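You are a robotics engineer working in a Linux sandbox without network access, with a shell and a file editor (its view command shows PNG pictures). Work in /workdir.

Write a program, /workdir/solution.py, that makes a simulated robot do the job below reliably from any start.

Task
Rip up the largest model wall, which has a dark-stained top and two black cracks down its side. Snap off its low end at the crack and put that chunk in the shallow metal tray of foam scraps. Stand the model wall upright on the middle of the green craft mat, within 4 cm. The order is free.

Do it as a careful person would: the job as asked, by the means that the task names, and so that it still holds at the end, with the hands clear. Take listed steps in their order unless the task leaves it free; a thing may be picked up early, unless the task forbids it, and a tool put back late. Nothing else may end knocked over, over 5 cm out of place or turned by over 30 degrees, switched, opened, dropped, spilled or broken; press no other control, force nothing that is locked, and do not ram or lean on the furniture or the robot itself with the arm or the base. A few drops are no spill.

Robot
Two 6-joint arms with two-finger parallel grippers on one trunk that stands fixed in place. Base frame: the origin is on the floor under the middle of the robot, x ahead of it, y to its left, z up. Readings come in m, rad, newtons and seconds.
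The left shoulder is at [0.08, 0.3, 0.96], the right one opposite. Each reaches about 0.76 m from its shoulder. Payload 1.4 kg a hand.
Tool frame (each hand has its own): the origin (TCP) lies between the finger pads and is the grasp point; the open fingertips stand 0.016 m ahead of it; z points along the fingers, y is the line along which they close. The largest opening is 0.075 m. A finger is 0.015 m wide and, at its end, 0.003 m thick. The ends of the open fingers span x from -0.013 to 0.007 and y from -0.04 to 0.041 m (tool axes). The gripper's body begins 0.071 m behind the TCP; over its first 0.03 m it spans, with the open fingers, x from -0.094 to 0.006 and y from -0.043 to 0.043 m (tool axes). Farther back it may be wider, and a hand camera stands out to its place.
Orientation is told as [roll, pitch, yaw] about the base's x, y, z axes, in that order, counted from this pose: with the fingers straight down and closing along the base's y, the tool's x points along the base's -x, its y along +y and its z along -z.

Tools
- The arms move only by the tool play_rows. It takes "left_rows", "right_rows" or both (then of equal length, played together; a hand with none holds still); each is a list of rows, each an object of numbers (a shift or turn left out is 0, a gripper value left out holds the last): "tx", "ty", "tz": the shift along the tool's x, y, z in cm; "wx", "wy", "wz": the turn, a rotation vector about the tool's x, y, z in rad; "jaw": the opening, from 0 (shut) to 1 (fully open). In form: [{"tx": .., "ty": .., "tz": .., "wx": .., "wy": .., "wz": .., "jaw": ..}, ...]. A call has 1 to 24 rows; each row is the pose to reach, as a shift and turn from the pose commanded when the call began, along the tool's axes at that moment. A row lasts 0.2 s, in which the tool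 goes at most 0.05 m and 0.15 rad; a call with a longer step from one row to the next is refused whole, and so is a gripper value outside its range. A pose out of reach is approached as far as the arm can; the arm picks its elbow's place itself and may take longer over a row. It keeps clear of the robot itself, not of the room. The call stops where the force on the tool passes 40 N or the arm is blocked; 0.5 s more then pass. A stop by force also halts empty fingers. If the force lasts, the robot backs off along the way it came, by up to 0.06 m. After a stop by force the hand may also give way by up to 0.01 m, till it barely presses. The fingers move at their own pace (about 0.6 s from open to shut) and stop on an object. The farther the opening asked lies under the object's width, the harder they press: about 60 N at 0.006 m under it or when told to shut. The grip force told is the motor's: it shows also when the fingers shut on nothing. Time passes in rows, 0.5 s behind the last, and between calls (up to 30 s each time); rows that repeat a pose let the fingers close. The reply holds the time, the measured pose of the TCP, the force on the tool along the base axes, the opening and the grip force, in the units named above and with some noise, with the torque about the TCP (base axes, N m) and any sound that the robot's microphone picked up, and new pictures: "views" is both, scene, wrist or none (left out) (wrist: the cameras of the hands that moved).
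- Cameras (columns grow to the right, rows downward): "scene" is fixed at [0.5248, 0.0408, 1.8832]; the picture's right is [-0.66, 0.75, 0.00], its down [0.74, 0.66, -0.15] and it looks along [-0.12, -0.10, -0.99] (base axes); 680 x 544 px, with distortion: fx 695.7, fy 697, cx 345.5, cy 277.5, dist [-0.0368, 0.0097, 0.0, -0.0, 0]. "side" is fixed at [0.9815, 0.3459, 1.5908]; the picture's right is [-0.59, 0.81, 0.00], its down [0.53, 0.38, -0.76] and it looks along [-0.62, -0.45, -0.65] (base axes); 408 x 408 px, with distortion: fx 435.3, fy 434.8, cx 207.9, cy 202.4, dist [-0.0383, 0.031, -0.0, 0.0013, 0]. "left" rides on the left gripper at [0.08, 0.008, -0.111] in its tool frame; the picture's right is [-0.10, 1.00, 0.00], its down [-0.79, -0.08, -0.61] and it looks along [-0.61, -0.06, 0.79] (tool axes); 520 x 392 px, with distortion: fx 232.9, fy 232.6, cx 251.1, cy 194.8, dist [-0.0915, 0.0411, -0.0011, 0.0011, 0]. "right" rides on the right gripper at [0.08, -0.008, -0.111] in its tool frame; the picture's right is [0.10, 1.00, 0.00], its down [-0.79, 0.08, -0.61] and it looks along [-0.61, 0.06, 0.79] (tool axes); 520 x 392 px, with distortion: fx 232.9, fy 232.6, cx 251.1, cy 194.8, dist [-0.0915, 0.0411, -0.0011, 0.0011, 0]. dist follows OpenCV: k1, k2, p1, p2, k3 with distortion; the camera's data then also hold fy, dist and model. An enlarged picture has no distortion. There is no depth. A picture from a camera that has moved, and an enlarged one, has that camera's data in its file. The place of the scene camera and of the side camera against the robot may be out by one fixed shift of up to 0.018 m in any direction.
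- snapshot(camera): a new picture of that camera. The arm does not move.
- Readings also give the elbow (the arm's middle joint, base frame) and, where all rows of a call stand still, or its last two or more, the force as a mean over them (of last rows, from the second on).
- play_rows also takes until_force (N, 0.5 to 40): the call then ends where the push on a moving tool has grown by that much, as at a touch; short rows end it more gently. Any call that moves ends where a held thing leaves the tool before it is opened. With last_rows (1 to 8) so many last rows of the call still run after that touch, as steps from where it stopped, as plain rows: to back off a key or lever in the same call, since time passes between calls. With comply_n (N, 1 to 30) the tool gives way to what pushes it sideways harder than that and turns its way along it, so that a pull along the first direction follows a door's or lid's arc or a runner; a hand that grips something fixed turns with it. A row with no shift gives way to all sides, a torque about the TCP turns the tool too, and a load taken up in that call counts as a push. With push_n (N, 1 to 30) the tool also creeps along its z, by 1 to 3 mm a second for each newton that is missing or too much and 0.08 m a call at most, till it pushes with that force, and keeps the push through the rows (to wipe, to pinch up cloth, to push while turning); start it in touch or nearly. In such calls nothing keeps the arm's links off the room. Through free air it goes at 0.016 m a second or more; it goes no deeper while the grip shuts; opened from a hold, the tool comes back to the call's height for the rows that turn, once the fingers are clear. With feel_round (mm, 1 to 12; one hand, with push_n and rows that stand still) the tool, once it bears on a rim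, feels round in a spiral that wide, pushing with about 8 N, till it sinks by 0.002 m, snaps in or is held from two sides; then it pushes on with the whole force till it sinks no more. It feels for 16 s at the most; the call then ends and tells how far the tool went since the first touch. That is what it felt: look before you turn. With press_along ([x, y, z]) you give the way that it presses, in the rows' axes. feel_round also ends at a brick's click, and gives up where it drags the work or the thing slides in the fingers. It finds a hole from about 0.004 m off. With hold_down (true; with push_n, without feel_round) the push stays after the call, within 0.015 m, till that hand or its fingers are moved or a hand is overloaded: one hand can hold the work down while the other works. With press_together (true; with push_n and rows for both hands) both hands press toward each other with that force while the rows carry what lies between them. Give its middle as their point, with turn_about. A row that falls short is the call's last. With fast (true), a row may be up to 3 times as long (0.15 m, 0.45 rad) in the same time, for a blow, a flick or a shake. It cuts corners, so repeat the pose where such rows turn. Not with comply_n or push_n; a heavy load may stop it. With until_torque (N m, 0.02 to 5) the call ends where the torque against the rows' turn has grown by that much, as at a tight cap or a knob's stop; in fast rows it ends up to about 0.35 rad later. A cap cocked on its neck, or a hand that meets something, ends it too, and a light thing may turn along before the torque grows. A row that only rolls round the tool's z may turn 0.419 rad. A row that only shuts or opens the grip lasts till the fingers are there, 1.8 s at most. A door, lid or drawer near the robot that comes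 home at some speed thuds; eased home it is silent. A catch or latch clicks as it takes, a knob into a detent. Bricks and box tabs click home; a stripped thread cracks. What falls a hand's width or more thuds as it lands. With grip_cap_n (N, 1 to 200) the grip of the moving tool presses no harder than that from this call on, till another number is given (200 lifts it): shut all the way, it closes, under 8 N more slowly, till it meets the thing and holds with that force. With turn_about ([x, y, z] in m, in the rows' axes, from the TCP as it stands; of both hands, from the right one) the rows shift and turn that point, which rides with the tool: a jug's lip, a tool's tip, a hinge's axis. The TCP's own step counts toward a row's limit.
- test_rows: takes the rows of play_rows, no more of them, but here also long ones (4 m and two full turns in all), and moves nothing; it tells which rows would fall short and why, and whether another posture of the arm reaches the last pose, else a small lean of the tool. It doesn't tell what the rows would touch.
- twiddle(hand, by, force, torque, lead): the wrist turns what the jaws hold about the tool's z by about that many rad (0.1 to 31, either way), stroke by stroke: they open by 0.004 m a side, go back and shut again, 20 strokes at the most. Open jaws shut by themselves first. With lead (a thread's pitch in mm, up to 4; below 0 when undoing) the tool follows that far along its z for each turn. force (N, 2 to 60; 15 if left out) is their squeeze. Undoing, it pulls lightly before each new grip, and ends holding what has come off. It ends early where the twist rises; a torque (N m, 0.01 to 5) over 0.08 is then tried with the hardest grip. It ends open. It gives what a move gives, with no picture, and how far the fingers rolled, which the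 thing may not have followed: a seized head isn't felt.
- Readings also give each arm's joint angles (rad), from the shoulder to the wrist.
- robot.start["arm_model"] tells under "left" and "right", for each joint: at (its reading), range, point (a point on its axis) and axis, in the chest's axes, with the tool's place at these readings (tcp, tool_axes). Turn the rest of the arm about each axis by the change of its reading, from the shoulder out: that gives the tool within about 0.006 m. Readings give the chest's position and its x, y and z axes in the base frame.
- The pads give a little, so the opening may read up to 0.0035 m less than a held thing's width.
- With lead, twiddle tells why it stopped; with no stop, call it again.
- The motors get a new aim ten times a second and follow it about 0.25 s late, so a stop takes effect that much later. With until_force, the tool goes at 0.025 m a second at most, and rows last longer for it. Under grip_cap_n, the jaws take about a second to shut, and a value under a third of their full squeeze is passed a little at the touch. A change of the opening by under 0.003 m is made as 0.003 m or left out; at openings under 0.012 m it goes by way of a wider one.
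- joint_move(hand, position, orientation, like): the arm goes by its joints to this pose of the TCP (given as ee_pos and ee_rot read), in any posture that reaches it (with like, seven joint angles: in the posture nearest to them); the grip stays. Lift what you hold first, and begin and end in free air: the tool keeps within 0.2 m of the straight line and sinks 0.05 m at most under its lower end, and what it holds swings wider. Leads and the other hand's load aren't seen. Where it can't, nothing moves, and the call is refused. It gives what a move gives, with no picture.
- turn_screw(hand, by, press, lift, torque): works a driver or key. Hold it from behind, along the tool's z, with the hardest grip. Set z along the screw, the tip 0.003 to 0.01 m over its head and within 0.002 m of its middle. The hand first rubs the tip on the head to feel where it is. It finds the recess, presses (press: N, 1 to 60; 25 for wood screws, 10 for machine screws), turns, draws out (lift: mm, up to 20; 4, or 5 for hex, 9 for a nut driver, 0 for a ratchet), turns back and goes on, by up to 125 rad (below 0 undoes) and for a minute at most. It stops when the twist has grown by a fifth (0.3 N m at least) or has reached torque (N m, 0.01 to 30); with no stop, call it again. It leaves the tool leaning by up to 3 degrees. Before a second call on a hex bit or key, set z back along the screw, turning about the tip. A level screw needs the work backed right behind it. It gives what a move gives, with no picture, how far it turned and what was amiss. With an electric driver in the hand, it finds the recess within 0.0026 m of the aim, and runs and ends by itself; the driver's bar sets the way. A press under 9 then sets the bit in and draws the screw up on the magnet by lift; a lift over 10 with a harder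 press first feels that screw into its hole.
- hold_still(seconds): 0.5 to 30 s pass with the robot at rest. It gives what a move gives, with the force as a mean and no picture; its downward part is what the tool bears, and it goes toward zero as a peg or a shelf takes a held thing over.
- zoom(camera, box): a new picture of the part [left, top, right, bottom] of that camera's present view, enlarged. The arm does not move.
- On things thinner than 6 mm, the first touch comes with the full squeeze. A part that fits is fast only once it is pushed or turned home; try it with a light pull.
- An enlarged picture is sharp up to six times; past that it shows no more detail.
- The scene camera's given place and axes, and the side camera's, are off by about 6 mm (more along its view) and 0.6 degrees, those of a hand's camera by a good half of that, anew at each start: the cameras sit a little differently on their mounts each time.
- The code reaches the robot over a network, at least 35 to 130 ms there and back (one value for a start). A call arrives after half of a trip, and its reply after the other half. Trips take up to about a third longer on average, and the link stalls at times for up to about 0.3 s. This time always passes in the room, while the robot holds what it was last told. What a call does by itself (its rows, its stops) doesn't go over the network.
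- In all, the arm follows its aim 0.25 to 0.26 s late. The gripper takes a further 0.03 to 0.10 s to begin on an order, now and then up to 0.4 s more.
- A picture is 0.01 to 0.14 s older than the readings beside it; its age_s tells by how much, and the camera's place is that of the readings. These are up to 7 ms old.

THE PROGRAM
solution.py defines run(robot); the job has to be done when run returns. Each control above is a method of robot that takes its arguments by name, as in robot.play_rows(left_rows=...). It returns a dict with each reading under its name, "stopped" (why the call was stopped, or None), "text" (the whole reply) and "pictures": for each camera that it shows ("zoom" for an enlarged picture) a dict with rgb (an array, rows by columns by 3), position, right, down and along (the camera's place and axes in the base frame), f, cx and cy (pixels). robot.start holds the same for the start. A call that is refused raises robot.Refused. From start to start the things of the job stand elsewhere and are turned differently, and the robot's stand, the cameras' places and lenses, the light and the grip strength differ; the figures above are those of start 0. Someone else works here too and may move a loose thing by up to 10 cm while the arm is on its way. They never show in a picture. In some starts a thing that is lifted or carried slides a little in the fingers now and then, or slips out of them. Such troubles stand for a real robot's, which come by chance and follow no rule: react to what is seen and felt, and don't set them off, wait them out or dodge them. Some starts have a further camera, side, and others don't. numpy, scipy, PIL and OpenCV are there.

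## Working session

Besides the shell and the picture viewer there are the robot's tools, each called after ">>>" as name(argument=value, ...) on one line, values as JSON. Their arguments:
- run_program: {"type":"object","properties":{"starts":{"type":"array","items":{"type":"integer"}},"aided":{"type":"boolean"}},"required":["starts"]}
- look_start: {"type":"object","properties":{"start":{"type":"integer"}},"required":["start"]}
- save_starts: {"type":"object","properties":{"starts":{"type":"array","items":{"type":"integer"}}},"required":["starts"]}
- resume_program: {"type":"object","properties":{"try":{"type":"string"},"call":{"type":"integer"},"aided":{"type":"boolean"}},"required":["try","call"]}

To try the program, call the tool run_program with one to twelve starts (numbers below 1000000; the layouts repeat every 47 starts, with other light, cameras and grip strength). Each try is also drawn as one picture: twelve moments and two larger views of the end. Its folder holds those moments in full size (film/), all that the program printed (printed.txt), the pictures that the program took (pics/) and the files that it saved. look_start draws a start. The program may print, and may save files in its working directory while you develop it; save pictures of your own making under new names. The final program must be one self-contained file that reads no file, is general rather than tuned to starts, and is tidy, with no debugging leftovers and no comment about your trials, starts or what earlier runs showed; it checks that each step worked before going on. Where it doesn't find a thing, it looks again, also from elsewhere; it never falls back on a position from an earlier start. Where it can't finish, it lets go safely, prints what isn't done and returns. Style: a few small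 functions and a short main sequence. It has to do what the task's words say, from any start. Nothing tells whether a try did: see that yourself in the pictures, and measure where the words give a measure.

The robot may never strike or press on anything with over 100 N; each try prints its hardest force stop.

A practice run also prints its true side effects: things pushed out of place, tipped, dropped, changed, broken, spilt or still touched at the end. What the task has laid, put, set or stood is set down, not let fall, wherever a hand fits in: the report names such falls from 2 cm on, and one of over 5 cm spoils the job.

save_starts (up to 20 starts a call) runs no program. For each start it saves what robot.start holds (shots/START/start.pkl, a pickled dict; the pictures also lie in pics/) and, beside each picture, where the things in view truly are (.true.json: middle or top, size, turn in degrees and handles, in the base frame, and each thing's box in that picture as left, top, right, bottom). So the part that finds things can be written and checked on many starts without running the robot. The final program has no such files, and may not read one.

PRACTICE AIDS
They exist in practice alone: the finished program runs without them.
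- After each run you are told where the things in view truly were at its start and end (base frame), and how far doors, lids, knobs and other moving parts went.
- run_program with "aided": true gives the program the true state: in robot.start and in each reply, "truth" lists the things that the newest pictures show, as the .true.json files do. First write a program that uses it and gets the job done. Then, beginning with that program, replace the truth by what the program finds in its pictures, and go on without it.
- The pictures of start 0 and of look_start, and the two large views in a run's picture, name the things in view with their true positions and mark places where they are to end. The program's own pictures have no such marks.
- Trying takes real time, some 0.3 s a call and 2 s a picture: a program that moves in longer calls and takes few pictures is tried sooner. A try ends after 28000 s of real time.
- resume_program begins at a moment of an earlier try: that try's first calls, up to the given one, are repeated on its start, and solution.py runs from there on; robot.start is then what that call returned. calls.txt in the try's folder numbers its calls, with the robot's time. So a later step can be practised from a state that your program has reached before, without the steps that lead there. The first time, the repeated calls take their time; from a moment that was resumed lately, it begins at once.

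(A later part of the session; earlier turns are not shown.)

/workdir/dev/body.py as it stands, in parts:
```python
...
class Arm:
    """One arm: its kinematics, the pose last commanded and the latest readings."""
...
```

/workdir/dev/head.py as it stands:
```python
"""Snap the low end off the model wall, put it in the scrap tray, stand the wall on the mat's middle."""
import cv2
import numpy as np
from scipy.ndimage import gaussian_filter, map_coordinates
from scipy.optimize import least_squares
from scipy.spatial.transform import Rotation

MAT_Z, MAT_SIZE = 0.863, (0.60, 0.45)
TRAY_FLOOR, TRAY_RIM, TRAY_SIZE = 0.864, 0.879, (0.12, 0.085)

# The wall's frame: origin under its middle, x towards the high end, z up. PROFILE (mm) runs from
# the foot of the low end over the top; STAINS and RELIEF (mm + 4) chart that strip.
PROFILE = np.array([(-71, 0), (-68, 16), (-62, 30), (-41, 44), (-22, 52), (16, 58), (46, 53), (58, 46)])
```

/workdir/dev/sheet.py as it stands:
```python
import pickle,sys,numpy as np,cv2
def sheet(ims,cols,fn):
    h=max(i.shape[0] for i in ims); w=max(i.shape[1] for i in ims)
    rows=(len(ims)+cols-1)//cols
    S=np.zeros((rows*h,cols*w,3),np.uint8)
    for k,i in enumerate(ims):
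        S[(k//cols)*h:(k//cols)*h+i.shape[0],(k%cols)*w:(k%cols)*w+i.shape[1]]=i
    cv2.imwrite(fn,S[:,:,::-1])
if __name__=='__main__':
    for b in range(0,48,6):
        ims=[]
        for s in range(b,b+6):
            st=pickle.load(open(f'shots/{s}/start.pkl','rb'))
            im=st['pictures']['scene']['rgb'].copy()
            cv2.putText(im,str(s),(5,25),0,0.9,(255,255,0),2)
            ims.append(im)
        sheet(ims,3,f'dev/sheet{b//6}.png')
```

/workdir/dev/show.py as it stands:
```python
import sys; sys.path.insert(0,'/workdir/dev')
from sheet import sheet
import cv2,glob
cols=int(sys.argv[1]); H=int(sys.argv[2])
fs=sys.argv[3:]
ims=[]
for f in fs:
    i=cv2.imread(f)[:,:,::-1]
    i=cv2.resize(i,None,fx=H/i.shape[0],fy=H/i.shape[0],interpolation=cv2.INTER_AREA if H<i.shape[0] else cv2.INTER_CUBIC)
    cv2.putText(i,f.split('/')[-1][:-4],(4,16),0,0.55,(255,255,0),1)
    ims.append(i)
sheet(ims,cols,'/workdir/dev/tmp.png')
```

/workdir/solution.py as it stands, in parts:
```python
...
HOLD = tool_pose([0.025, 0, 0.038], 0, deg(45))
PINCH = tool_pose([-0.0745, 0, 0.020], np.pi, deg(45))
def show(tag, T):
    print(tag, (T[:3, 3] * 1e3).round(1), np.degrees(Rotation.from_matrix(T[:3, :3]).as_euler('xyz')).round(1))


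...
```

```bash
cd /workdir; head -8 runs/008_start1/printed.txt; cat runs/008_start1/calls.txt | tr '\n' ';' | cut -c1-1500; echo; ls runs/008_start1/pics/*.png | xargs -n1 basename | tr '\n' ' '; python3 dev/show.py 4 392 $(ls runs/008_start1/pics/*zoom.png | sed -n '1p;3p;5p;6p;7p;8p') $(ls runs/008_start1/pics/*left.png | tail -1) $(ls runs/008_start1/pics/*scene.png | tail -1)
```

```text
mat 0.53 [ 600. -210.  863.] [ 0.   0.  97.5]
tray 0.97 [480. 170. 879.] [0. 0. 8.]
wall 0.97 [ 567.6 -137.3  863.2] [ 1.000e-01  3.000e-01 -1.042e+02]
wrist 0.91 [ 576.9 -120.3  864.5] [   0.7    3.  -105.3]
grip 0.0362 [-0.001  -0.0012 -0.0036]
   truth held cracked wall end [0.592, -0.066, 0.88] -106.0 0
   truth held model wall [0.574, -0.128, 0.895] -106.0 0
   truth at spot cracked wall end [0.465, -0.069, 0.88] -83.0 1
1 2.0 s play_rows;2 4.2 s play_rows;3 4.3 s snapshot;4 4.4 s snapshot;5 5.8 s snapshot;6 9.6 s play_rows;7 9.7 s snapshot;8 11.8 s play_rows;9 13.6 s play_rows;10 13.7 s snapshot;11 16.9 s play_rows;12 17.1 s snapshot;13 20.5 s play_rows;14 20.6 s snapshot;15 23.7 s snapshot;16 23.9 s zoom;17 25.3 s play_rows;18 26.2 s play_rows;19 27.0 s play_rows;20 27.1 s snapshot;21 27.3 s zoom;22 28.6 s play_rows;23 29.4 s play_rows;24 29.5 s snapshot;25 29.7 s zoom;26 30.7 s play_rows;27 31.6 s play_rows;28 31.7 s snapshot;29 31.9 s zoom;30 32.9 s play_rows;31 33.8 s play_rows;32 33.9 s snapshot;33 34.1 s zoom;34 34.9 s play_rows;35 35.8 s play_rows;36 36.6 s play_rows;37 38.3 s play_rows;38 38.5 s zoom;39 38.6 s snapshot;40 38.8 s zoom;41 39.0 s zoom;42 40.0 s play_rows;43 40.2 s snapshot;44 41.2 s play_rows;45 41.3 s snapshot;46 42.4 s play_rows;47 42.5 s snapshot;48 43.6 s play_rows;49 43.7 s snapshot;50 44.7 s play_rows;51 44.9 s snapshot;52 46.3 s play_rows;53 46.4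 s snapshot;54 46.6 s snapshot;

000_left.png 000_right.png 000_scene.png 000_side.png 003_left.png 004_scene.png 005_scene.png 007_right.png 011_scene.png 013_scene.png 015_left.png 016_left.png 018_zoom.png 022_left.png 023_zoom.png 027_left.png 028_zoom.png 031_left.png 032_zoom.png 035_left.png 036_zoom.png 042_zoom.png 043_scene.png 044_zoom.png 045_zoom.png 047_scene.png 049_scene.png 051_scene.png 053_scene.png 055_scene.png 057_scene.png 058_left.png 
```

View /workdir/dev/tmp.png

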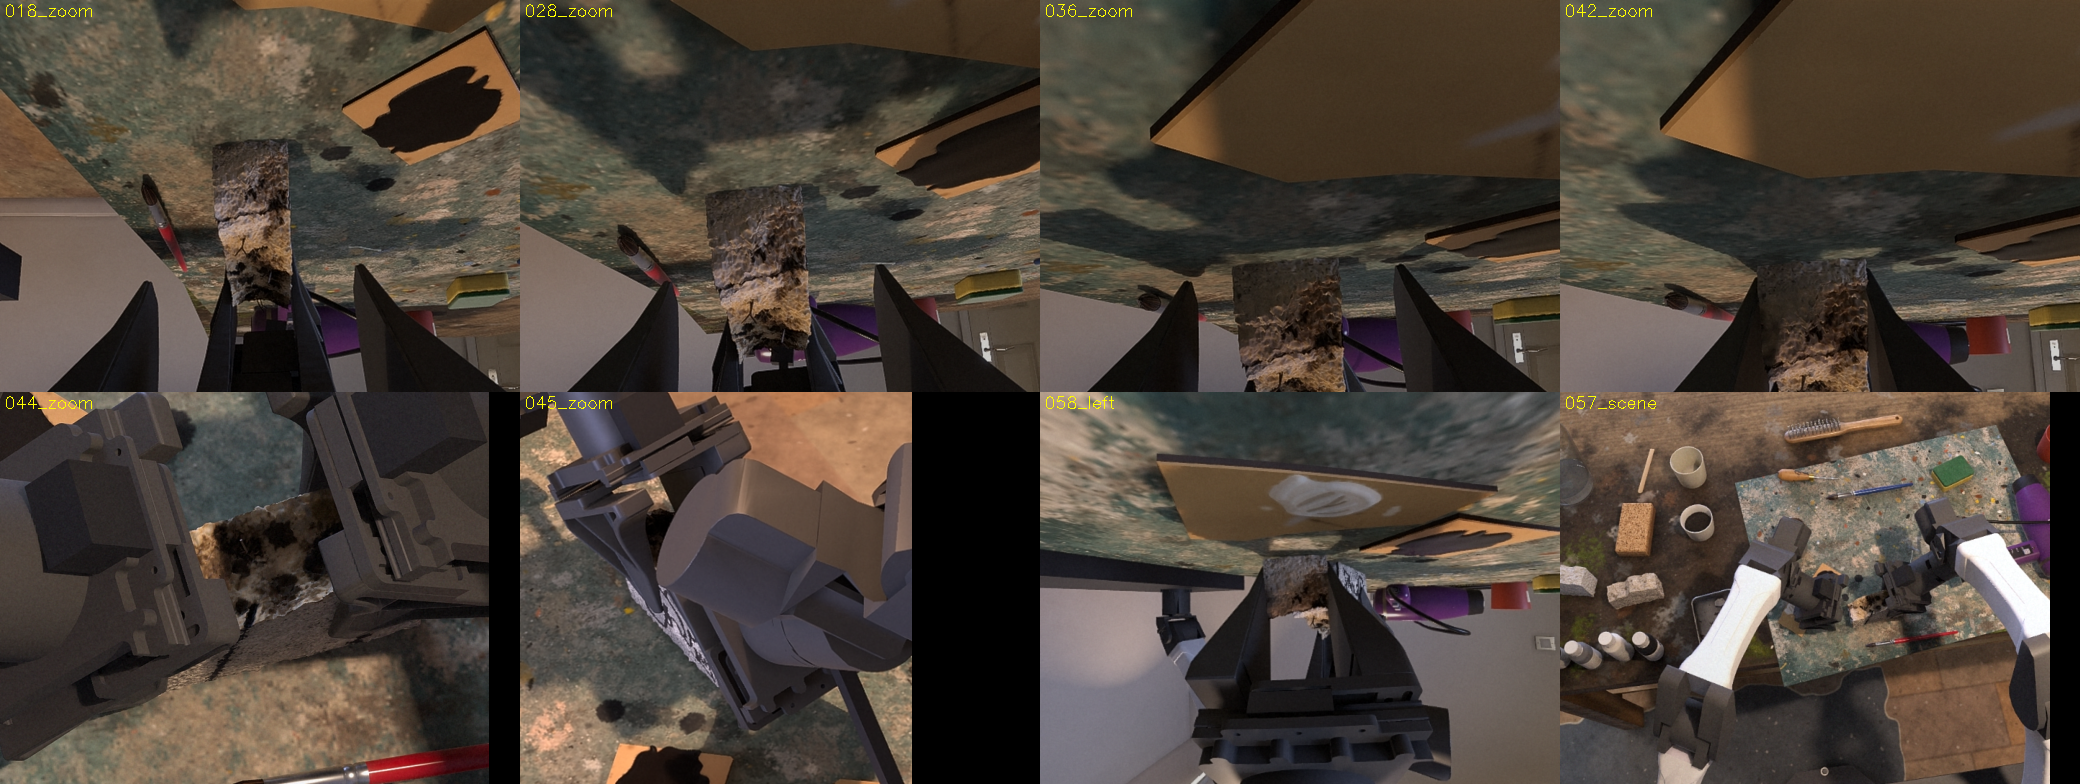

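```bash
cd /workdir; ls; ls dev runs; cat dev/head.py; wc dev/model.txt; cat dev/body.py
```

```text
dev
pics
runs
shots
solution.py
start0
dev:
arm.py
body.py
exp1.py
exp2.py
finger.py
head.py
job1.py
kin.py
mkmodel.py
model.txt
reach.py
reach2.py
reg.pkl
sfm.pkl
sfm.py
sheet.py
sheet0.png
sheet1.png
sheet2.png
sheet3.png
sheet4.png
sheet5.png
sheet6.png
sheet7.png
show.py
sides.py
skin.pkl
skin.py
summ.py
t_mat.py
t_rect.py
t_tips.py
t_tips2.py
t_wall.py
tmp.png
tour.py
truth.py
views.py
vision.py

runs:
004_start1
004_start4
005_start21
006_start1
006_start11
006_start17
006_start26
006_start3
006_start40
007_start17
008_start1
"""Snap the low end off the model wall, put it in the scrap tray, stand the wall on the mat's middle."""
import cv2
import numpy as np
from scipy.ndimage import gaussian_filter, map_coordinates
from scipy.optimize import least_squares
from scipy.spatial.transform import Rotation

MAT_Z, MAT_SIZE = 0.863, (0.60, 0.45)
TRAY_FLOOR, TRAY_RIM, TRAY_SIZE = 0.864, 0.879, (0.12, 0.085)

# The wall's frame: origin under its middle, x towards the high end, z up. PROFILE (mm) runs from
# the foot of the low end over the top; STAINS and RELIEF (mm + 4) chart that strip.
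PROFILE = np.array([(-71, 0), (-68, 16), (-62, 30), (-41, 44), (-22, 52), (16, 58), (46, 53), (58, 46)])
  28  100 1708 dev/model.txt
# Outline of a fingertip (tool frame, mm, y counted from the pad): from, to, way into the finger.
FINGERTIP = [((6, 0, 15.5), (-2, 0, 16), (0, 1, 0)), ((-3, -0.2, 15), (-25, 0.6, -6), (0, 1, 0)),
             ((7, 3.5, 14), (7, 6, 0), (0, -1, 0)), ((7.4, 0.8, 16.4), (7.4, 1.8, 16.4), (-0.7, 0, -0.7))]
FINGERS_DOWN = np.diag([-1.0, 1.0, -1.0])
UP = np.array([0.0, 0.0, 1.0])
deg = np.radians


class Unfinished(Exception):
    """A step could not be done."""


# ---------------------------------------------------------------- geometry

def rot(vector):
    return cv2.Rodrigues(np.array(vector, float))[0]


def rotvec(R):
    return Rotation.from_matrix(R).as_rotvec()


def frame(R, p):
    T = np.eye(4)
    T[:3, :3], T[:3, 3] = R, p
    return T


def moved(T, shift):
    return frame(T[:3, :3], T[:3, 3] + shift)


def turned(T, vector, about):
    return frame(rot(vector), about - rot(vector) @ about) @ T


def carry(T, points):
    return np.asarray(points) @ T[:3, :3].T + T[:3, 3]


def unit(v):
    return v / np.linalg.norm(v, axis=-1, keepdims=True)


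def gap(A, B):
    return np.linalg.norm(A[:3, 3] - B[:3, 3])


def yaw_of(T):
    return np.arctan2(T[1, 0], T[0, 0])


def standing(place, yaw):
    return frame(rot(yaw * UP), [place[0], place[1], MAT_Z])


def tool_pose(point, camera_side, tilt, lean=0.0):
    """Hand with its camera towards the heading camera_side, tilted back over that camera."""
    return frame(rot((camera_side - np.pi) * UP) @ rot([lean, 0, 0]) @ rot([0, -tilt, 0]) @ FINGERS_DOWN, point)


def waypoints(A, B, step, turn):
    shift, spin = B[:3, 3] - A[:3, 3], rotvec(B[:3, :3] @ A[:3, :3].T)
    n = int(max(np.linalg.norm(shift) / step, np.linalg.norm(spin) / turn)) + 1
    return [frame(rot(spin * t) @ A[:3, :3], A[:3, 3] + shift * t) for t in np.arange(1, n + 1) / n]


# ---------------------------------------------------------------- vision

def blur(image, sigma):
    return cv2.GaussianBlur(image, (0, 0), sigma, borderType=cv2.BORDER_REFLECT)


def pixel(pic, points):
    d = (points - pic["position"]) @ np.c_[pic["right"], pic["down"], pic["along"]]
    p = d[..., :2] / np.maximum(d[..., 2:], 1e-3)
    k1, k2 = pic.get("dist", (0, 0))[:2]
    r2 = np.minimum((p ** 2).sum(-1, keepdims=True), 2)
    return p * (1 + k1 * r2 + k2 * r2 ** 2) * [pic["f"], pic.get("fy", pic["f"])] + [pic["cx"], pic["cy"]]


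def sample(image, pic, points):
    """Image values at a grid of points in space; NaN outside the picture."""
    return cv2.remap(image, pixel(pic, points).astype(np.float32), None, cv2.INTER_LINEAR,
                     borderValue=(np.nan,) * 4)


def shades(pic, near, grain):
    """Log brightness, smoothed to a grain given in metres at the point near."""
    grey = cv2.cvtColor(pic["rgb"], cv2.COLOR_RGB2GRAY).astype(np.float32)
    return blur(np.log(grey + 12), max(0.3, pic["f"] * grain / np.linalg.norm(near - pic["position"])))


def chart(text, scale):
    return np.array([[scale.index(c) for c in line[1:-1]] for line in text.strip().splitlines()], float)


def wall_skin():
    """Points, normals and brightness of the wall's top and low end."""
    shade, relief = -chart(STAINS, " .:-=+*%#@"), chart(RELIEF, "0123456789") - 4
    rows, cols = shade.shape
    run = np.r_[0, np.cumsum(np.linalg.norm(np.diff(PROFILE, axis=0), axis=1))]
    x, z = (np.interp(np.linspace(1, run[-1], cols), run, c) for c in PROFILE.T)
    dx, dz = (gaussian_filter(np.gradient(c), 2) for c in (x, z))
    normal = np.stack([-dz, 0 * x, dx], -1) / np.hypot(dx, dz)[:, None]
    at = np.meshgrid(*(np.linspace(0, a - 1, b) for a, b in zip(relief.shape, shade.shape)), indexing="ij")
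    points = np.stack(np.broadcast_arrays(x, np.linspace(-17, 17, rows)[:, None], z), -1)
    return (points + map_coordinates(relief, at, order=1)[..., None] * normal) / 1000, normal, shade


def facing(pic, T, skin):
    """How squarely the camera sees each point of the skin."""
    points, normal, _ = skin
    return np.clip((unit(pic["position"] - carry(T, points)) * (normal @ T[:3, :3].T)).sum(-1) - 0.15, 0, 0.6)


def search(pic, poses, reach, skin, cell=0.0025, half=40):
    """Slide the skin over the picture in each of the poses; gives the shifted poses, best first."""
    points, _, shade = skin
    middle, eye, side = points.mean((0, 1)), pic["position"], 2 * half + 1
    centre = carry(poses[0], middle)
    ray = unit(centre - eye)
    across = unit(np.cross(pic["down"], ray))
    axes = np.array([across, np.cross(ray, across)])
    n = int(reach / cell) + half
    plane = centre + np.stack(np.meshgrid(*[np.arange(-n, n + 1) * cell] * 2), -1) @ axes
    image = sample(shades(pic, centre, 0.4 * cell), pic, plane)
    seen, image = np.isfinite(image).astype(np.float32), np.nan_to_num(image)
    image = (image - blur(image, 3.5) / (blur(seen, 3.5) + 1e-6)) * seen
    found = []
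    for T in poses:
        T = moved(T, centre - carry(T, middle))
        rays, weight = carry(T, points) - eye, facing(pic, T, skin)
        flat = rays / (rays @ ray)[..., None] @ axes.T * np.linalg.norm(centre - eye) / cell
        cells = (np.clip(np.round(flat).astype(int) + half, 0, side - 1) @ [1, side]).ravel()
        mask, pattern = (np.bincount(cells, v.ravel(), side ** 2).reshape(side, side).astype(np.float32)
                         for v in (weight, weight * shade))
        pattern, mask = pattern / (mask + 1e-6), np.minimum(mask, 0.5)
        pattern -= blur(pattern * mask, 3.5) / (blur(mask, 3.5) + 1e-6)
        energy = (cv2.filter2D(image ** 2, -1, mask) + 0.002 * mask.sum()) * (pattern ** 2 * mask).sum()
        score = (cv2.filter2D(image, -1, pattern * mask) / np.sqrt(energy + 1e-9))[half:-half, half:-half]
        i, j = np.unravel_index(score.argmax(), score.shape)
        way = plane[i + half, j + half] - eye
        found.append((score[i, j], moved(T, eye + way * (centre[2] - eye[2]) / way[2] - centre)))
    return [T for _, T in sorted(found, key=lambda f: -f[0])]


def fit(pic, T, spread, skin):
    """Refine a pose that may be off by spread (three shifts, three turns); gives likeness and pose."""
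    points, _, shade = skin
    centre = carry(T, points.mean((0, 1)))
    image, spread, p = shades(pic, centre, 0.0007), np.array(spread), np.zeros(6)

    def pose(p):
        return moved(turned(T, p[3:] * spread[3:], centre), p[:3] * spread[:3])

    def detail(values):
        sharp, broad = (blur(values * weight, s) / (blur(weight, s) + 1e-6) for s in (fine, 4.5))
        d = ((sharp - broad) * np.sqrt(weight)).ravel()
        return d / (np.linalg.norm(d) + 1e-9)

    def misfit(p):
        u, v = pixel(pic, carry(pose(p), points)).transpose(2, 0, 1)
        values = map_coordinates(image, [v, u], order=1, mode="nearest", output=float)
        return np.r_[detail(values) - model, 0.03 * p]

    for fine in (1.8, 0.6):
        weight = facing(pic, pose(p), skin) * np.isfinite(sample(image, pic, carry(pose(p), points)))
        model = detail(shade)
        p = least_squares(misfit, p, max_nfev=15, ftol=1e-4).x
    return (1 - 0.5 * (misfit(p)[:-6] ** 2).sum()) * min(1, weight.sum() / 100), pose(p)


def plan_view(pic, centre, half, cell, z):
    """The picture as seen from straight above, on the level z: grid points and log colours."""
    steps = np.arange(-half, half, cell)
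    grid = np.stack(np.broadcast_arrays(centre[0] + steps[None, :], centre[1] + steps[:, None], z), -1)
    grain = 0.4 * pic["f"] * cell / np.linalg.norm(pic["position"] - grid.mean((0, 1)))
    return grid, sample(blur(np.log(pic["rgb"].astype(np.float32) + 10), grain), pic, grid)


def rectangle(size, corner, cell, yaw):
    """Signed distance, in cells, from a rounded rectangle; negative inside."""
    n = int(np.hypot(*size) / 2 / cell) + 6
    xy = np.stack(np.meshgrid(*[np.arange(-n, n + 1) * cell] * 2), -1)
    q = np.abs(xy @ rot(yaw * UP)[:2, :2]) - (np.array(size) / 2 - corner)
    return (np.linalg.norm(np.maximum(q, 0), axis=-1) + np.minimum(q.max(-1), 0) - corner) / cell


def correlate(image, kernel):
    return cv2.filter2D(np.nan_to_num(image), -1, kernel, borderType=cv2.BORDER_CONSTANT)


def best_place(grid, score_at, turn):
    """The score and pose where score_at(yaw) peaks."""
    peaks = []
    for yaw in np.arange(0, np.pi, turn):
        score = score_at(yaw)
        peaks.append((score.max(), frame(rot(yaw * UP), grid.reshape(-1, 3)[score.argmax()])))
    return max(peaks, key=lambda peak: peak[0])


def see_mat(pic, cell=0.005):
    """The mat is the rectangle of its size that covers the most green and the least else."""
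    grid, view = plan_view(pic, (0.6, -0.15), 0.6, cell, MAT_Z)
    green = view @ np.float32([-0.62, 1, -0.38])
    low, high = np.nanpercentile(green, [25, 85])
    vote = np.clip((green - (low + high) / 2) / (0.25 * (high - low)), -1, 1)
    area = np.prod(MAT_SIZE) / cell ** 2
    return best_place(grid, lambda yaw: correlate(vote, np.clip(0.5 - rectangle(MAT_SIZE, 0, cell, yaw), 0, 1)) / area,
                      deg(1.5))


def see_tray(pic, near, reach, cell=0.002):
    """The tray is a rounded rectangle whose outline is bluer and brighter within than without."""
    grid, view = plan_view(pic, near, reach + 0.08, cell, TRAY_RIM)
    steel = blur(view @ np.float32([-0.8, 0, 1]), 1.5)
    slopes = np.array(np.gradient(steel)) / 0.027
    slopes /= np.maximum(1, np.hypot(*slopes))

    def score_at(yaw):
        distance = rectangle(TRAY_SIZE, 0.012, cell, yaw)
        ring = np.maximum(0, 1 - np.abs(distance))
        return sum(correlate(s, n * ring) for s, n in zip(slopes, np.gradient(-distance))) / ring.sum()

    return best_place(grid, score_at, deg(4))


def camera_shift(pics, hand, opening):
    """How far the fingertips appear from where they are read, in the tool frame."""
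    t, points, inward = np.linspace(0, 1, 16)[:, None], [], []
    for side in (-1, 1):
        for a, b, n in np.array(FINGERTIP) / 1000 * [1, side, 1]:
            points.append(a + t * (b - a) + [0, side * opening / 2, 0])
            inward.append(0 * t + n)
    points, inward, shift = np.vstack(points), np.vstack(inward), np.zeros(3)
    image = np.mean([shades(pic, pic["position"] + 0.15 * pic["along"], 0.0003) for pic in pics], 0)
    for step, n, span in ((0.001, 14, 1.0), (0.00025, 6, 0.5)):
        tries = shift + np.stack(np.meshgrid(*[np.arange(-n, n + 1) * step] * 3), -1).reshape(-1, 1, 3)
        outer, inner = (sample(image, pics[-1], carry(hand, points + tries + k * inward)) for k in (-span, span))
        contrast = np.tanh(3 * np.nan_to_num(outer - inner)).mean(-1)
        shift = tries[contrast.argmax(), 0]
    return contrast.max(), shift


# ---------------------------------------------------------------- arms

class Arm:
    """One arm: its kinematics, the pose last commanded and the latest readings."""

    def __init__(self, robot, side):
        self.robot, self.side, self.reply = robot, side, robot.start
        model, joints = robot.start["arm_model"][side], [0, 1, 3, 4, 5, 6]
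        chest = frame(np.array(robot.start["chest axes"]).T, robot.start["chest position"])
        self.rest = np.array(model["at"])[joints]
        self.low, self.high = np.array(model["range"])[joints].T
        self.points = carry(chest, np.array(model["point"])[joints])
        self.axes = unit(np.array(model["axis"])[joints] @ chest[:3, :3].T)
        self.tool = chest @ frame(Rotation.from_matrix(np.array(model["tool_axes"]).T).as_matrix(), model["tcp"])
        self.aim = self.pose
        self.eye_shift = np.zeros(3)

    @property
    def pose(self):
        turn = Rotation.from_euler("xyz", self.reply[self.side + "_ee_rot"]).as_matrix()
        return frame(turn @ FINGERS_DOWN, self.reply[self.side + "_ee_pos"])

    @property
    def opening(self):
        return self.reply[self.side + "_gripper_width"]

    def slack(self, goal):
        """The least room (rad) that any joint has left at the goal; negative if out of reach."""
        q = self.rest
        for _ in range(30):
            T, points, axes = np.eye(4), [], []
            for axis, point, angle in zip(self.axes, self.points, q - self.rest):
                points.append(carry(T, point))
                axes.append(T[:3, :3] @ axis)
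                T = T @ turned(np.eye(4), axis * angle, point)
            T = T @ self.tool
            miss = np.r_[goal[:3, 3] - T[:3, 3], 0.2 * cv2.Rodrigues(goal[:3, :3] @ T[:3, :3].T)[0].ravel()]
            if np.linalg.norm(miss) < 0.001:
                return np.min(np.minimum(q - self.low, self.high - q) - [0, 0, 0.3, 0, 0, 0])
            J = np.c_[np.cross(axes, T[:3, 3] - points), 0.2 * np.array(axes)].T
            step = J.T @ np.linalg.solve(J @ J.T + 1e-4 * np.eye(6), miss)
            q = np.clip(q + step * min(1, 0.5 / np.abs(step).max()), self.low, self.high)
        return -1.0

    def play(self, path, jaw=None, **options):
        """Run through poses; gives why the arm was stopped, or None."""
        for i in range(0, len(path), 24):
            shifts = [np.linalg.inv(self.aim) @ T for T in path[i:i + 24]]
            rows = [dict(zip(("tx", "ty", "tz", "wx", "wy", "wz"), np.r_[100 * D[:3, 3], rotvec(D[:3, :3])].tolist()),
                         **({} if jaw is None else {"jaw": jaw})) for D in shifts]
            self.reply = self.robot.play_rows(**{self.side + "_rows": rows}, **options)
            self.aim = self.aim @ shifts[-1]
            if self.reply["stopped"] or gap(self.aim, self.pose) > 0.025:
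                print('   !!', self.side, self.reply["stopped"], (self.pose[:3, 3] - self.aim[:3, 3]).round(3), self.reply[self.side + '_force'])  # DEBUG
                self.aim = self.pose
            if self.reply["stopped"]:
                return self.reply["stopped"]
        return None

    def go(self, *goals, step=0.03, turn=0.12, **options):
        path = [self.aim]
        for goal in goals:
            path += waypoints(path[-1], goal, step, turn)
        return self.play(path[1:], **options)

    def settle(self, goal, within):
        """Make up for the joints' friction until the hand is read at the goal."""
        for _ in range(6):
            if gap(self.pose, goal) < within:
                return
            lag = frame(goal[:3, :3] @ self.pose[:3, :3].T @ self.aim[:3, :3], self.aim[:3, 3] + goal[:3, 3] - self.pose[:3, 3])
            if gap(lag, goal) > 0.018 or self.go(lag, step=0.01):
                return

    def grip(self, jaw):
        self.play([self.aim], jaw=jaw)

    def look(self, box=None):
        """A picture from the hand's camera, placed so that it agrees with the fingertips."""
        pic = self.robot.snapshot(camera=self.side)["pictures"][self.side] if box is None else \
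            self.robot.zoom(camera=self.side, box=box)["pictures"]["zoom"]
        return dict(pic, position=pic["position"] - self.pose[:3, :3] @ self.eye_shift)
```

```bash
cd /workdir; cat dev/job1.py; cat dev/model.txt; cat dev/show.py dev/truth.py dev/views.py
```

```text
WALL = wall_skin()
FLAT = (0.01, 0.01, 0.0005, 0.01, 0.01, 0.15)
FREE = (0.015, 0.015, 0.015, 0.05, 0.05, 0.1)
HOLD = tool_pose([0.025, 0, 0.038], 0, deg(45))
PINCH = tool_pose([-0.0745, 0, 0.020], np.pi, deg(45))


def show(tag, T):
    print(tag, (T[:3, 3] * 1e3).round(1), np.degrees(Rotation.from_matrix(T[:3, :3]).as_euler('xyz')).round(1))


def tell(robot, tag):
    r = robot.snapshot(camera='scene')
    for t in r.get('truth', []):
        if t['name'] in ('model wall', 'cracked wall end'):
            print('   truth', tag, t['name'], t['centre'], t['yaw'], t['tilt'])


def park(arm):
    y = 0.36 if arm.side == "left" else -0.36
    arm.go(moved(arm.aim, max(0, 0.98 - arm.aim[2, 3]) * UP), tool_pose([0.30, y, 1.03], np.pi, deg(25)), step=0.04)


def find_wall(robot):
    pic = robot.snapshot(camera="scene")["pictures"]["scene"]
    poses = search(pic, [standing((0.55, -0.1), a) for a in deg(np.arange(0, 360, 6))], 0.3, WALL)
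    return max((fit(pic, T, FLAT, WALL) for T in poses[:5]), key=lambda f: f[0])


def eye_wall(arm, W, reach, turns=(0, -0.1, 0.1)):
    pic = arm.look()
    poses = search(pic, [W @ frame(rot(a * UP), 0) for a in turns], reach, WALL)
    return fit(pic, poses[0], FREE, WALL)


def reachable(arm, G):
    return arm.slack(G) > 0.08 and arm.slack(moved(G, 0.07 * UP)) > 0


def plan_turn(arm, W, spot):
    yaws = deg(np.arange(0, 360, 15))
    good = [a for a in yaws if reachable(arm, standing(spot, a) @ HOLD)]
    far = lambda a: min(abs((a - b + np.pi) % (2 * np.pi) - np.pi) for b in good)
    best = None
    for side in (0, np.pi):
        for tilt in deg([30, 15, 45, 0, 55, -15]):
            for lean in deg([0, 10, -10, 20, -20]):
                take = tool_pose([0.005, 0, 0.04], side, tilt, lean)
                if reachable(arm, W @ take):
                    put = tool_pose([0.005, 0, 0.04], side, tilt)
                    for a in sorted(yaws, key=lambda a: far(a) + 0.01 * abs(a - deg(230))):
                        if reachable(arm, standing(spot, a) @ put):
                            cost = (far(a) > 0) + far(a) + 2 * abs(lean) + 0.1 * abs(tilt - deg(25))
                            if best is None or cost < best[0]:
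                                best = (cost, take, standing(spot, a) @ put, np.degrees([side, tilt, lean, a]))
                            break
                    break
    print('plan', best[0], best[3])
    return best[1:3]


def take_wall(arm, W, grasp):
    arm.go(moved(W @ grasp, 0.08 * UP), step=0.04)
    s, V = eye_wall(arm, W, 0.06)
    show(f'wrist {s:.2f}', V)
    level = frame(rot(yaw_of(V) * UP) @ grasp[:3, :3], carry(V, grasp[:3, 3]))
    arm.go(moved(level, 0.06 * UP), level, step=0.015)
    arm.settle(level, 0.004)
    arm.grip(0)
    print('grip', arm.opening, (arm.pose[:3, 3] - level[:3, 3]).round(4))
    return level[:3, 3] - (W @ grasp)[:3, 3]


def run(robot):
    left, right = Arm(robot, "left"), Arm(robot, "right")
    park(left), park(right)
    pics = [robot.start["pictures"]["left"], left.look()]
    pic = robot.snapshot(camera="scene")["pictures"]["scene"]
    s, mat = see_mat(pic); show(f'mat {s:.2f}', mat)
    s, tray = see_tray(pic, (0.55, 0.15), 0.27); show(f'tray {s:.2f}', tray)
    off = np.zeros(3)
    for _ in range(4):
        s, W = find_wall(robot); show(f'wall {s:.2f}', W)
        if reachable(right, moved(W, off * [1, 1, 0]) @ HOLD):
            break
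        take, put = plan_turn(right, moved(W, off * [1, 1, 0]), mat[:3, 3] + off + [-0.10, 0.04, 0])
        d = take_wall(right, moved(W, off * [1, 1, 0]), take)
        put = moved(put, d)
        off = off * [1, 1, 0] + d
        right.go(moved(right.pose, 0.035 * UP), moved(put, 0.035 * UP), moved(put, -0.008 * UP), step=0.015, turn=0.1)
        right.grip(1)
        right.go(moved(right.aim, 0.09 * UP), step=0.02)
        park(right)
    off = off * [1, 1, 0] + take_wall(right, moved(W, off * [1, 1, 0]), HOLD)
    tell(robot, 'held')
    P = moved(standing(mat[:3, 3] + [-0.135, 0.07, 0], deg(277)), off)
    right.go(moved(right.pose, 0.035 * UP), moved(P @ HOLD, 0.035 * UP), moved(P @ HOLD, -0.004 * UP), step=0.015, turn=0.1)
    tell(robot, 'at spot')
    W = right.pose @ np.linalg.inv(HOLD); show('by right', W)
    W = standing(W[:3, 3], yaw_of(W))
    print('slack', left.slack(W @ PINCH), left.slack(moved(W @ PINCH, 0.07 * UP)), right.slack(right.pose))
    back = -W[:3, 0]
    left.go(moved(W @ PINCH, 0.10 * UP + 0.04 * back), moved(W @ PINCH, 0.08 * UP + 0.02 * back), step=0.04)
    pics.append(left.look())
    for p in pics: print('cal', camera_shift([dict(pics[-1], rgb=p['rgb'])], left.pose, left.opening))
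    s, left.eye_shift = camera_shift(pics, left.pose, left.opening); print('cal', s, left.eye_shift)
    for h, b in ((0.055, 0.015), (0.03, 0.01), (0.015, 0.005), (0, 0), (0, 0)):
        s, W = eye_wall(left, W, 0.03, (0,)) if h > 0.05 else fit(left.look(), W, FREE, WALL)
        show(f'left {s:.2f}', W); show('    rel', np.linalg.inv(W) @ left.pose @ frame(PINCH[:3, :3].T, 0))
        left.look([130, 20, 390, 240])
        G = moved(W @ PINCH, h * UP + b * back)
        left.go(G, step=0.01); left.settle(G, 0.0015)
    left.grip(0)
    print('pinch', left.opening, right.opening, left.reply['left_force'], left.reply['right_force'])
    left.look([130, 20, 390, 240]); tell(robot, 'pinched')
    for cam in ('scene', 'side'):
        p = robot.start['pictures'][cam]; u, v = pixel(p, carry(W, [-0.04, 0, 0.03]) - off * [1, 1, 0])
        robot.zoom(camera=cam, box=[int(u - 50), int(v - 50), int(u + 50), int(v + 50)])
    A = left.aim; crack = carry(W, [-0.059, 0.018, 0.02])
    for a in (5, 10, 15, 20, 25):
        left.go(turned(A, -deg(a) * UP, crack), turn=0.05)
        r = left.reply
        print(a, left.opening, right.opening, r['left_force'], r['left_moment'], r['right_force'], r['right_moment'], [l for l in r['text'].splitlines() if 'sound' in l or 'heard' in l], np.degrees(rotvec(left.pose[:3, :3] @ left.aim[:3, :3].T)).round(1))
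        tell(robot, 'bend')
    left.go(moved(left.aim, 0.03 * back + 0.01 * UP), step=0.01)
    print('pulled', left.opening, right.opening, left.reply['left_force']); tell(robot, 'pulled'); left.look()
STAINS = """
|+----+-:::..:.   :.                 =@- :--=-:..: ..:.:.-:.-   . :*%*-:::.::::::|
|+=----::::..:.   :-                 :#%.:-===-:::. .:--=+*=-.:::..**%*==-:....::|
|%=----:::. ...   ::           .   .=**@+--=+*+-...:..:-+*%+-====-:+*%%**+:.  ..:|
|%=----:::..... ..-.     ....  .   .+%*----=+%%+..:-:::=###+-===--:-+%**%#+=:: .:|
|+=---::::........:      .:.. .. .  -*- .-=+%%%=.:+*+==+@#%*==*+=--=%%**%*%%#%: .|
|=-----:::..:....::     .::.   .:-....  .--+%%%+:-%%%==+#%*+=++=+**%##%%%*%%##%+:|
|-------::..::::.:=     ...    :**::... ..:-++=::=###+=+*====%%%*%####%%#%*=%%*%=|
|-----::..:.-++: .=           .+%**+:::.  ....  .:%##%%%*-:*%%%%##**%%#@#*+=%%*%*|
|----:::..:-%#-: .-           +%*%*+-::+=....    .-%%##%+::+**++++==%%%##%*+*+==-|
|----:::.::-*@*:..:         .-#%-*==+-+**-=-:.    :+*%##%=-=::.....-*%###*%*+==-.|
|---::::::-=++=-:.+    ..:...%@+--==++%%%*==:.....:-=%%%%%==::.:::-:=**%#**%++=*=|
|==-:::-==%#+=--.:*.  .-==-..*+::-=+==+%@#**-:=*+=...:*%#%*+-:-=*=::=***%+:=+-:+*|
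|+=--:===+*++=-=-++::.:===:.....:--==+*#@###--*%%+...:--+++=:::*%*:+-*%%+-. :=.:=|
|-=-:-==-+==-==*##+==--=:.....::-=-:=%#@##%%=+%%%=. ..::---:-:.+**..-+++=: .::  :|
|==--========+**@@%++---....  .:---:-*###*=+-=+++=.  .----:.:: .:. .==++-  ...  :|
|*+---=-===-=%**@@+=+*-.....  .:-::-:*%+++--::::.    .----:..:.    .====:       :|
|%+---=-:---=##*%#-.::.......  ......+%=-::. ..       ...     .    .-::..      ..|
|*=--:==-:::=*+*+*: .  ......   .    :+-:...                       .:...       ..|
"""
RELIEF = """
|445666784014453678966653355|
|545555652012232231444324344|
|555554544202222231253322333|
|565443432223232332045441464|
|564333324567535565466554987|
|553323336899869998889856977|
"""
import sys; sys.path.insert(0,'/workdir/dev')
from sheet import sheet
import cv2,glob
cols=int(sys.argv[1]); H=int(sys.argv[2])
fs=sys.argv[3:]
ims=[]
for f in fs:
    i=cv2.imread(f)[:,:,::-1]
    i=cv2.resize(i,None,fx=H/i.shape[0],fy=H/i.shape[0],interpolation=cv2.INTER_AREA if H<i.shape[0] else cv2.INTER_CUBIC)
    cv2.putText(i,f.split('/')[-1][:-4],(4,16),0,0.55,(255,255,0),1)
    ims.append(i)
sheet(ims,cols,'/workdir/dev/tmp.png')
import json,pickle
def truth(s):
    T={}
    for c in ['left','right','side','scene']:
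        for t in json.load(open(f'/workdir/shots/{s}/pics/000_{c}.true.json'))['things']: T[t['name']]=t
    return T
def start(s): return pickle.load(open(f'/workdir/shots/{s}/start.pkl','rb'))
import glob,json,re,os,cv2,numpy as np,sys
sys.path.insert(0,'/workdir/dev')
from kin import *
from truth import truth
def load(f):
    p={k:(np.array(v) if isinstance(v,list) else v) for k,v in json.load(open(f[:-4]+'.json')).items()}
    p['rgb']=cv2.imread(f)[:,:,::-1].copy(); p['file']=f; return p
def wall_frame(p,yaw): return frame(rot([0,0,np.radians(yaw)]),[p[0],p[1],0.863])
def views():
    V=[]
    for d in sorted(glob.glob('/workdir/runs/00[456]_start*')):
        s=int(d.split('start')[1]); w=truth(s)['model wall']; cur=(w['centre'],w['yaw'],w['tilt'])
        L=[(eval(m[1]),float(m[2]),int(m[3])) for m in re.finditer(r'wall (\[.*?\]) (\S+) (\S+)',open(d+'/printed.txt').read())]
        for f in sorted(glob.glob(d+'/pics/*.png')):
            if f.endswith('scene.png') and '/000_' not in f: cur=L.pop(0)
            if f.endswith('zoom.png') and cur[2]==0:
                V.append((load(f),wall_frame(cur[0],cur[1])))
    return V
def cam(p): return frame(Rot.from_matrix(np.c_[p['right'],p['down'],p['along']]).as_matrix(),p['position'])
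```

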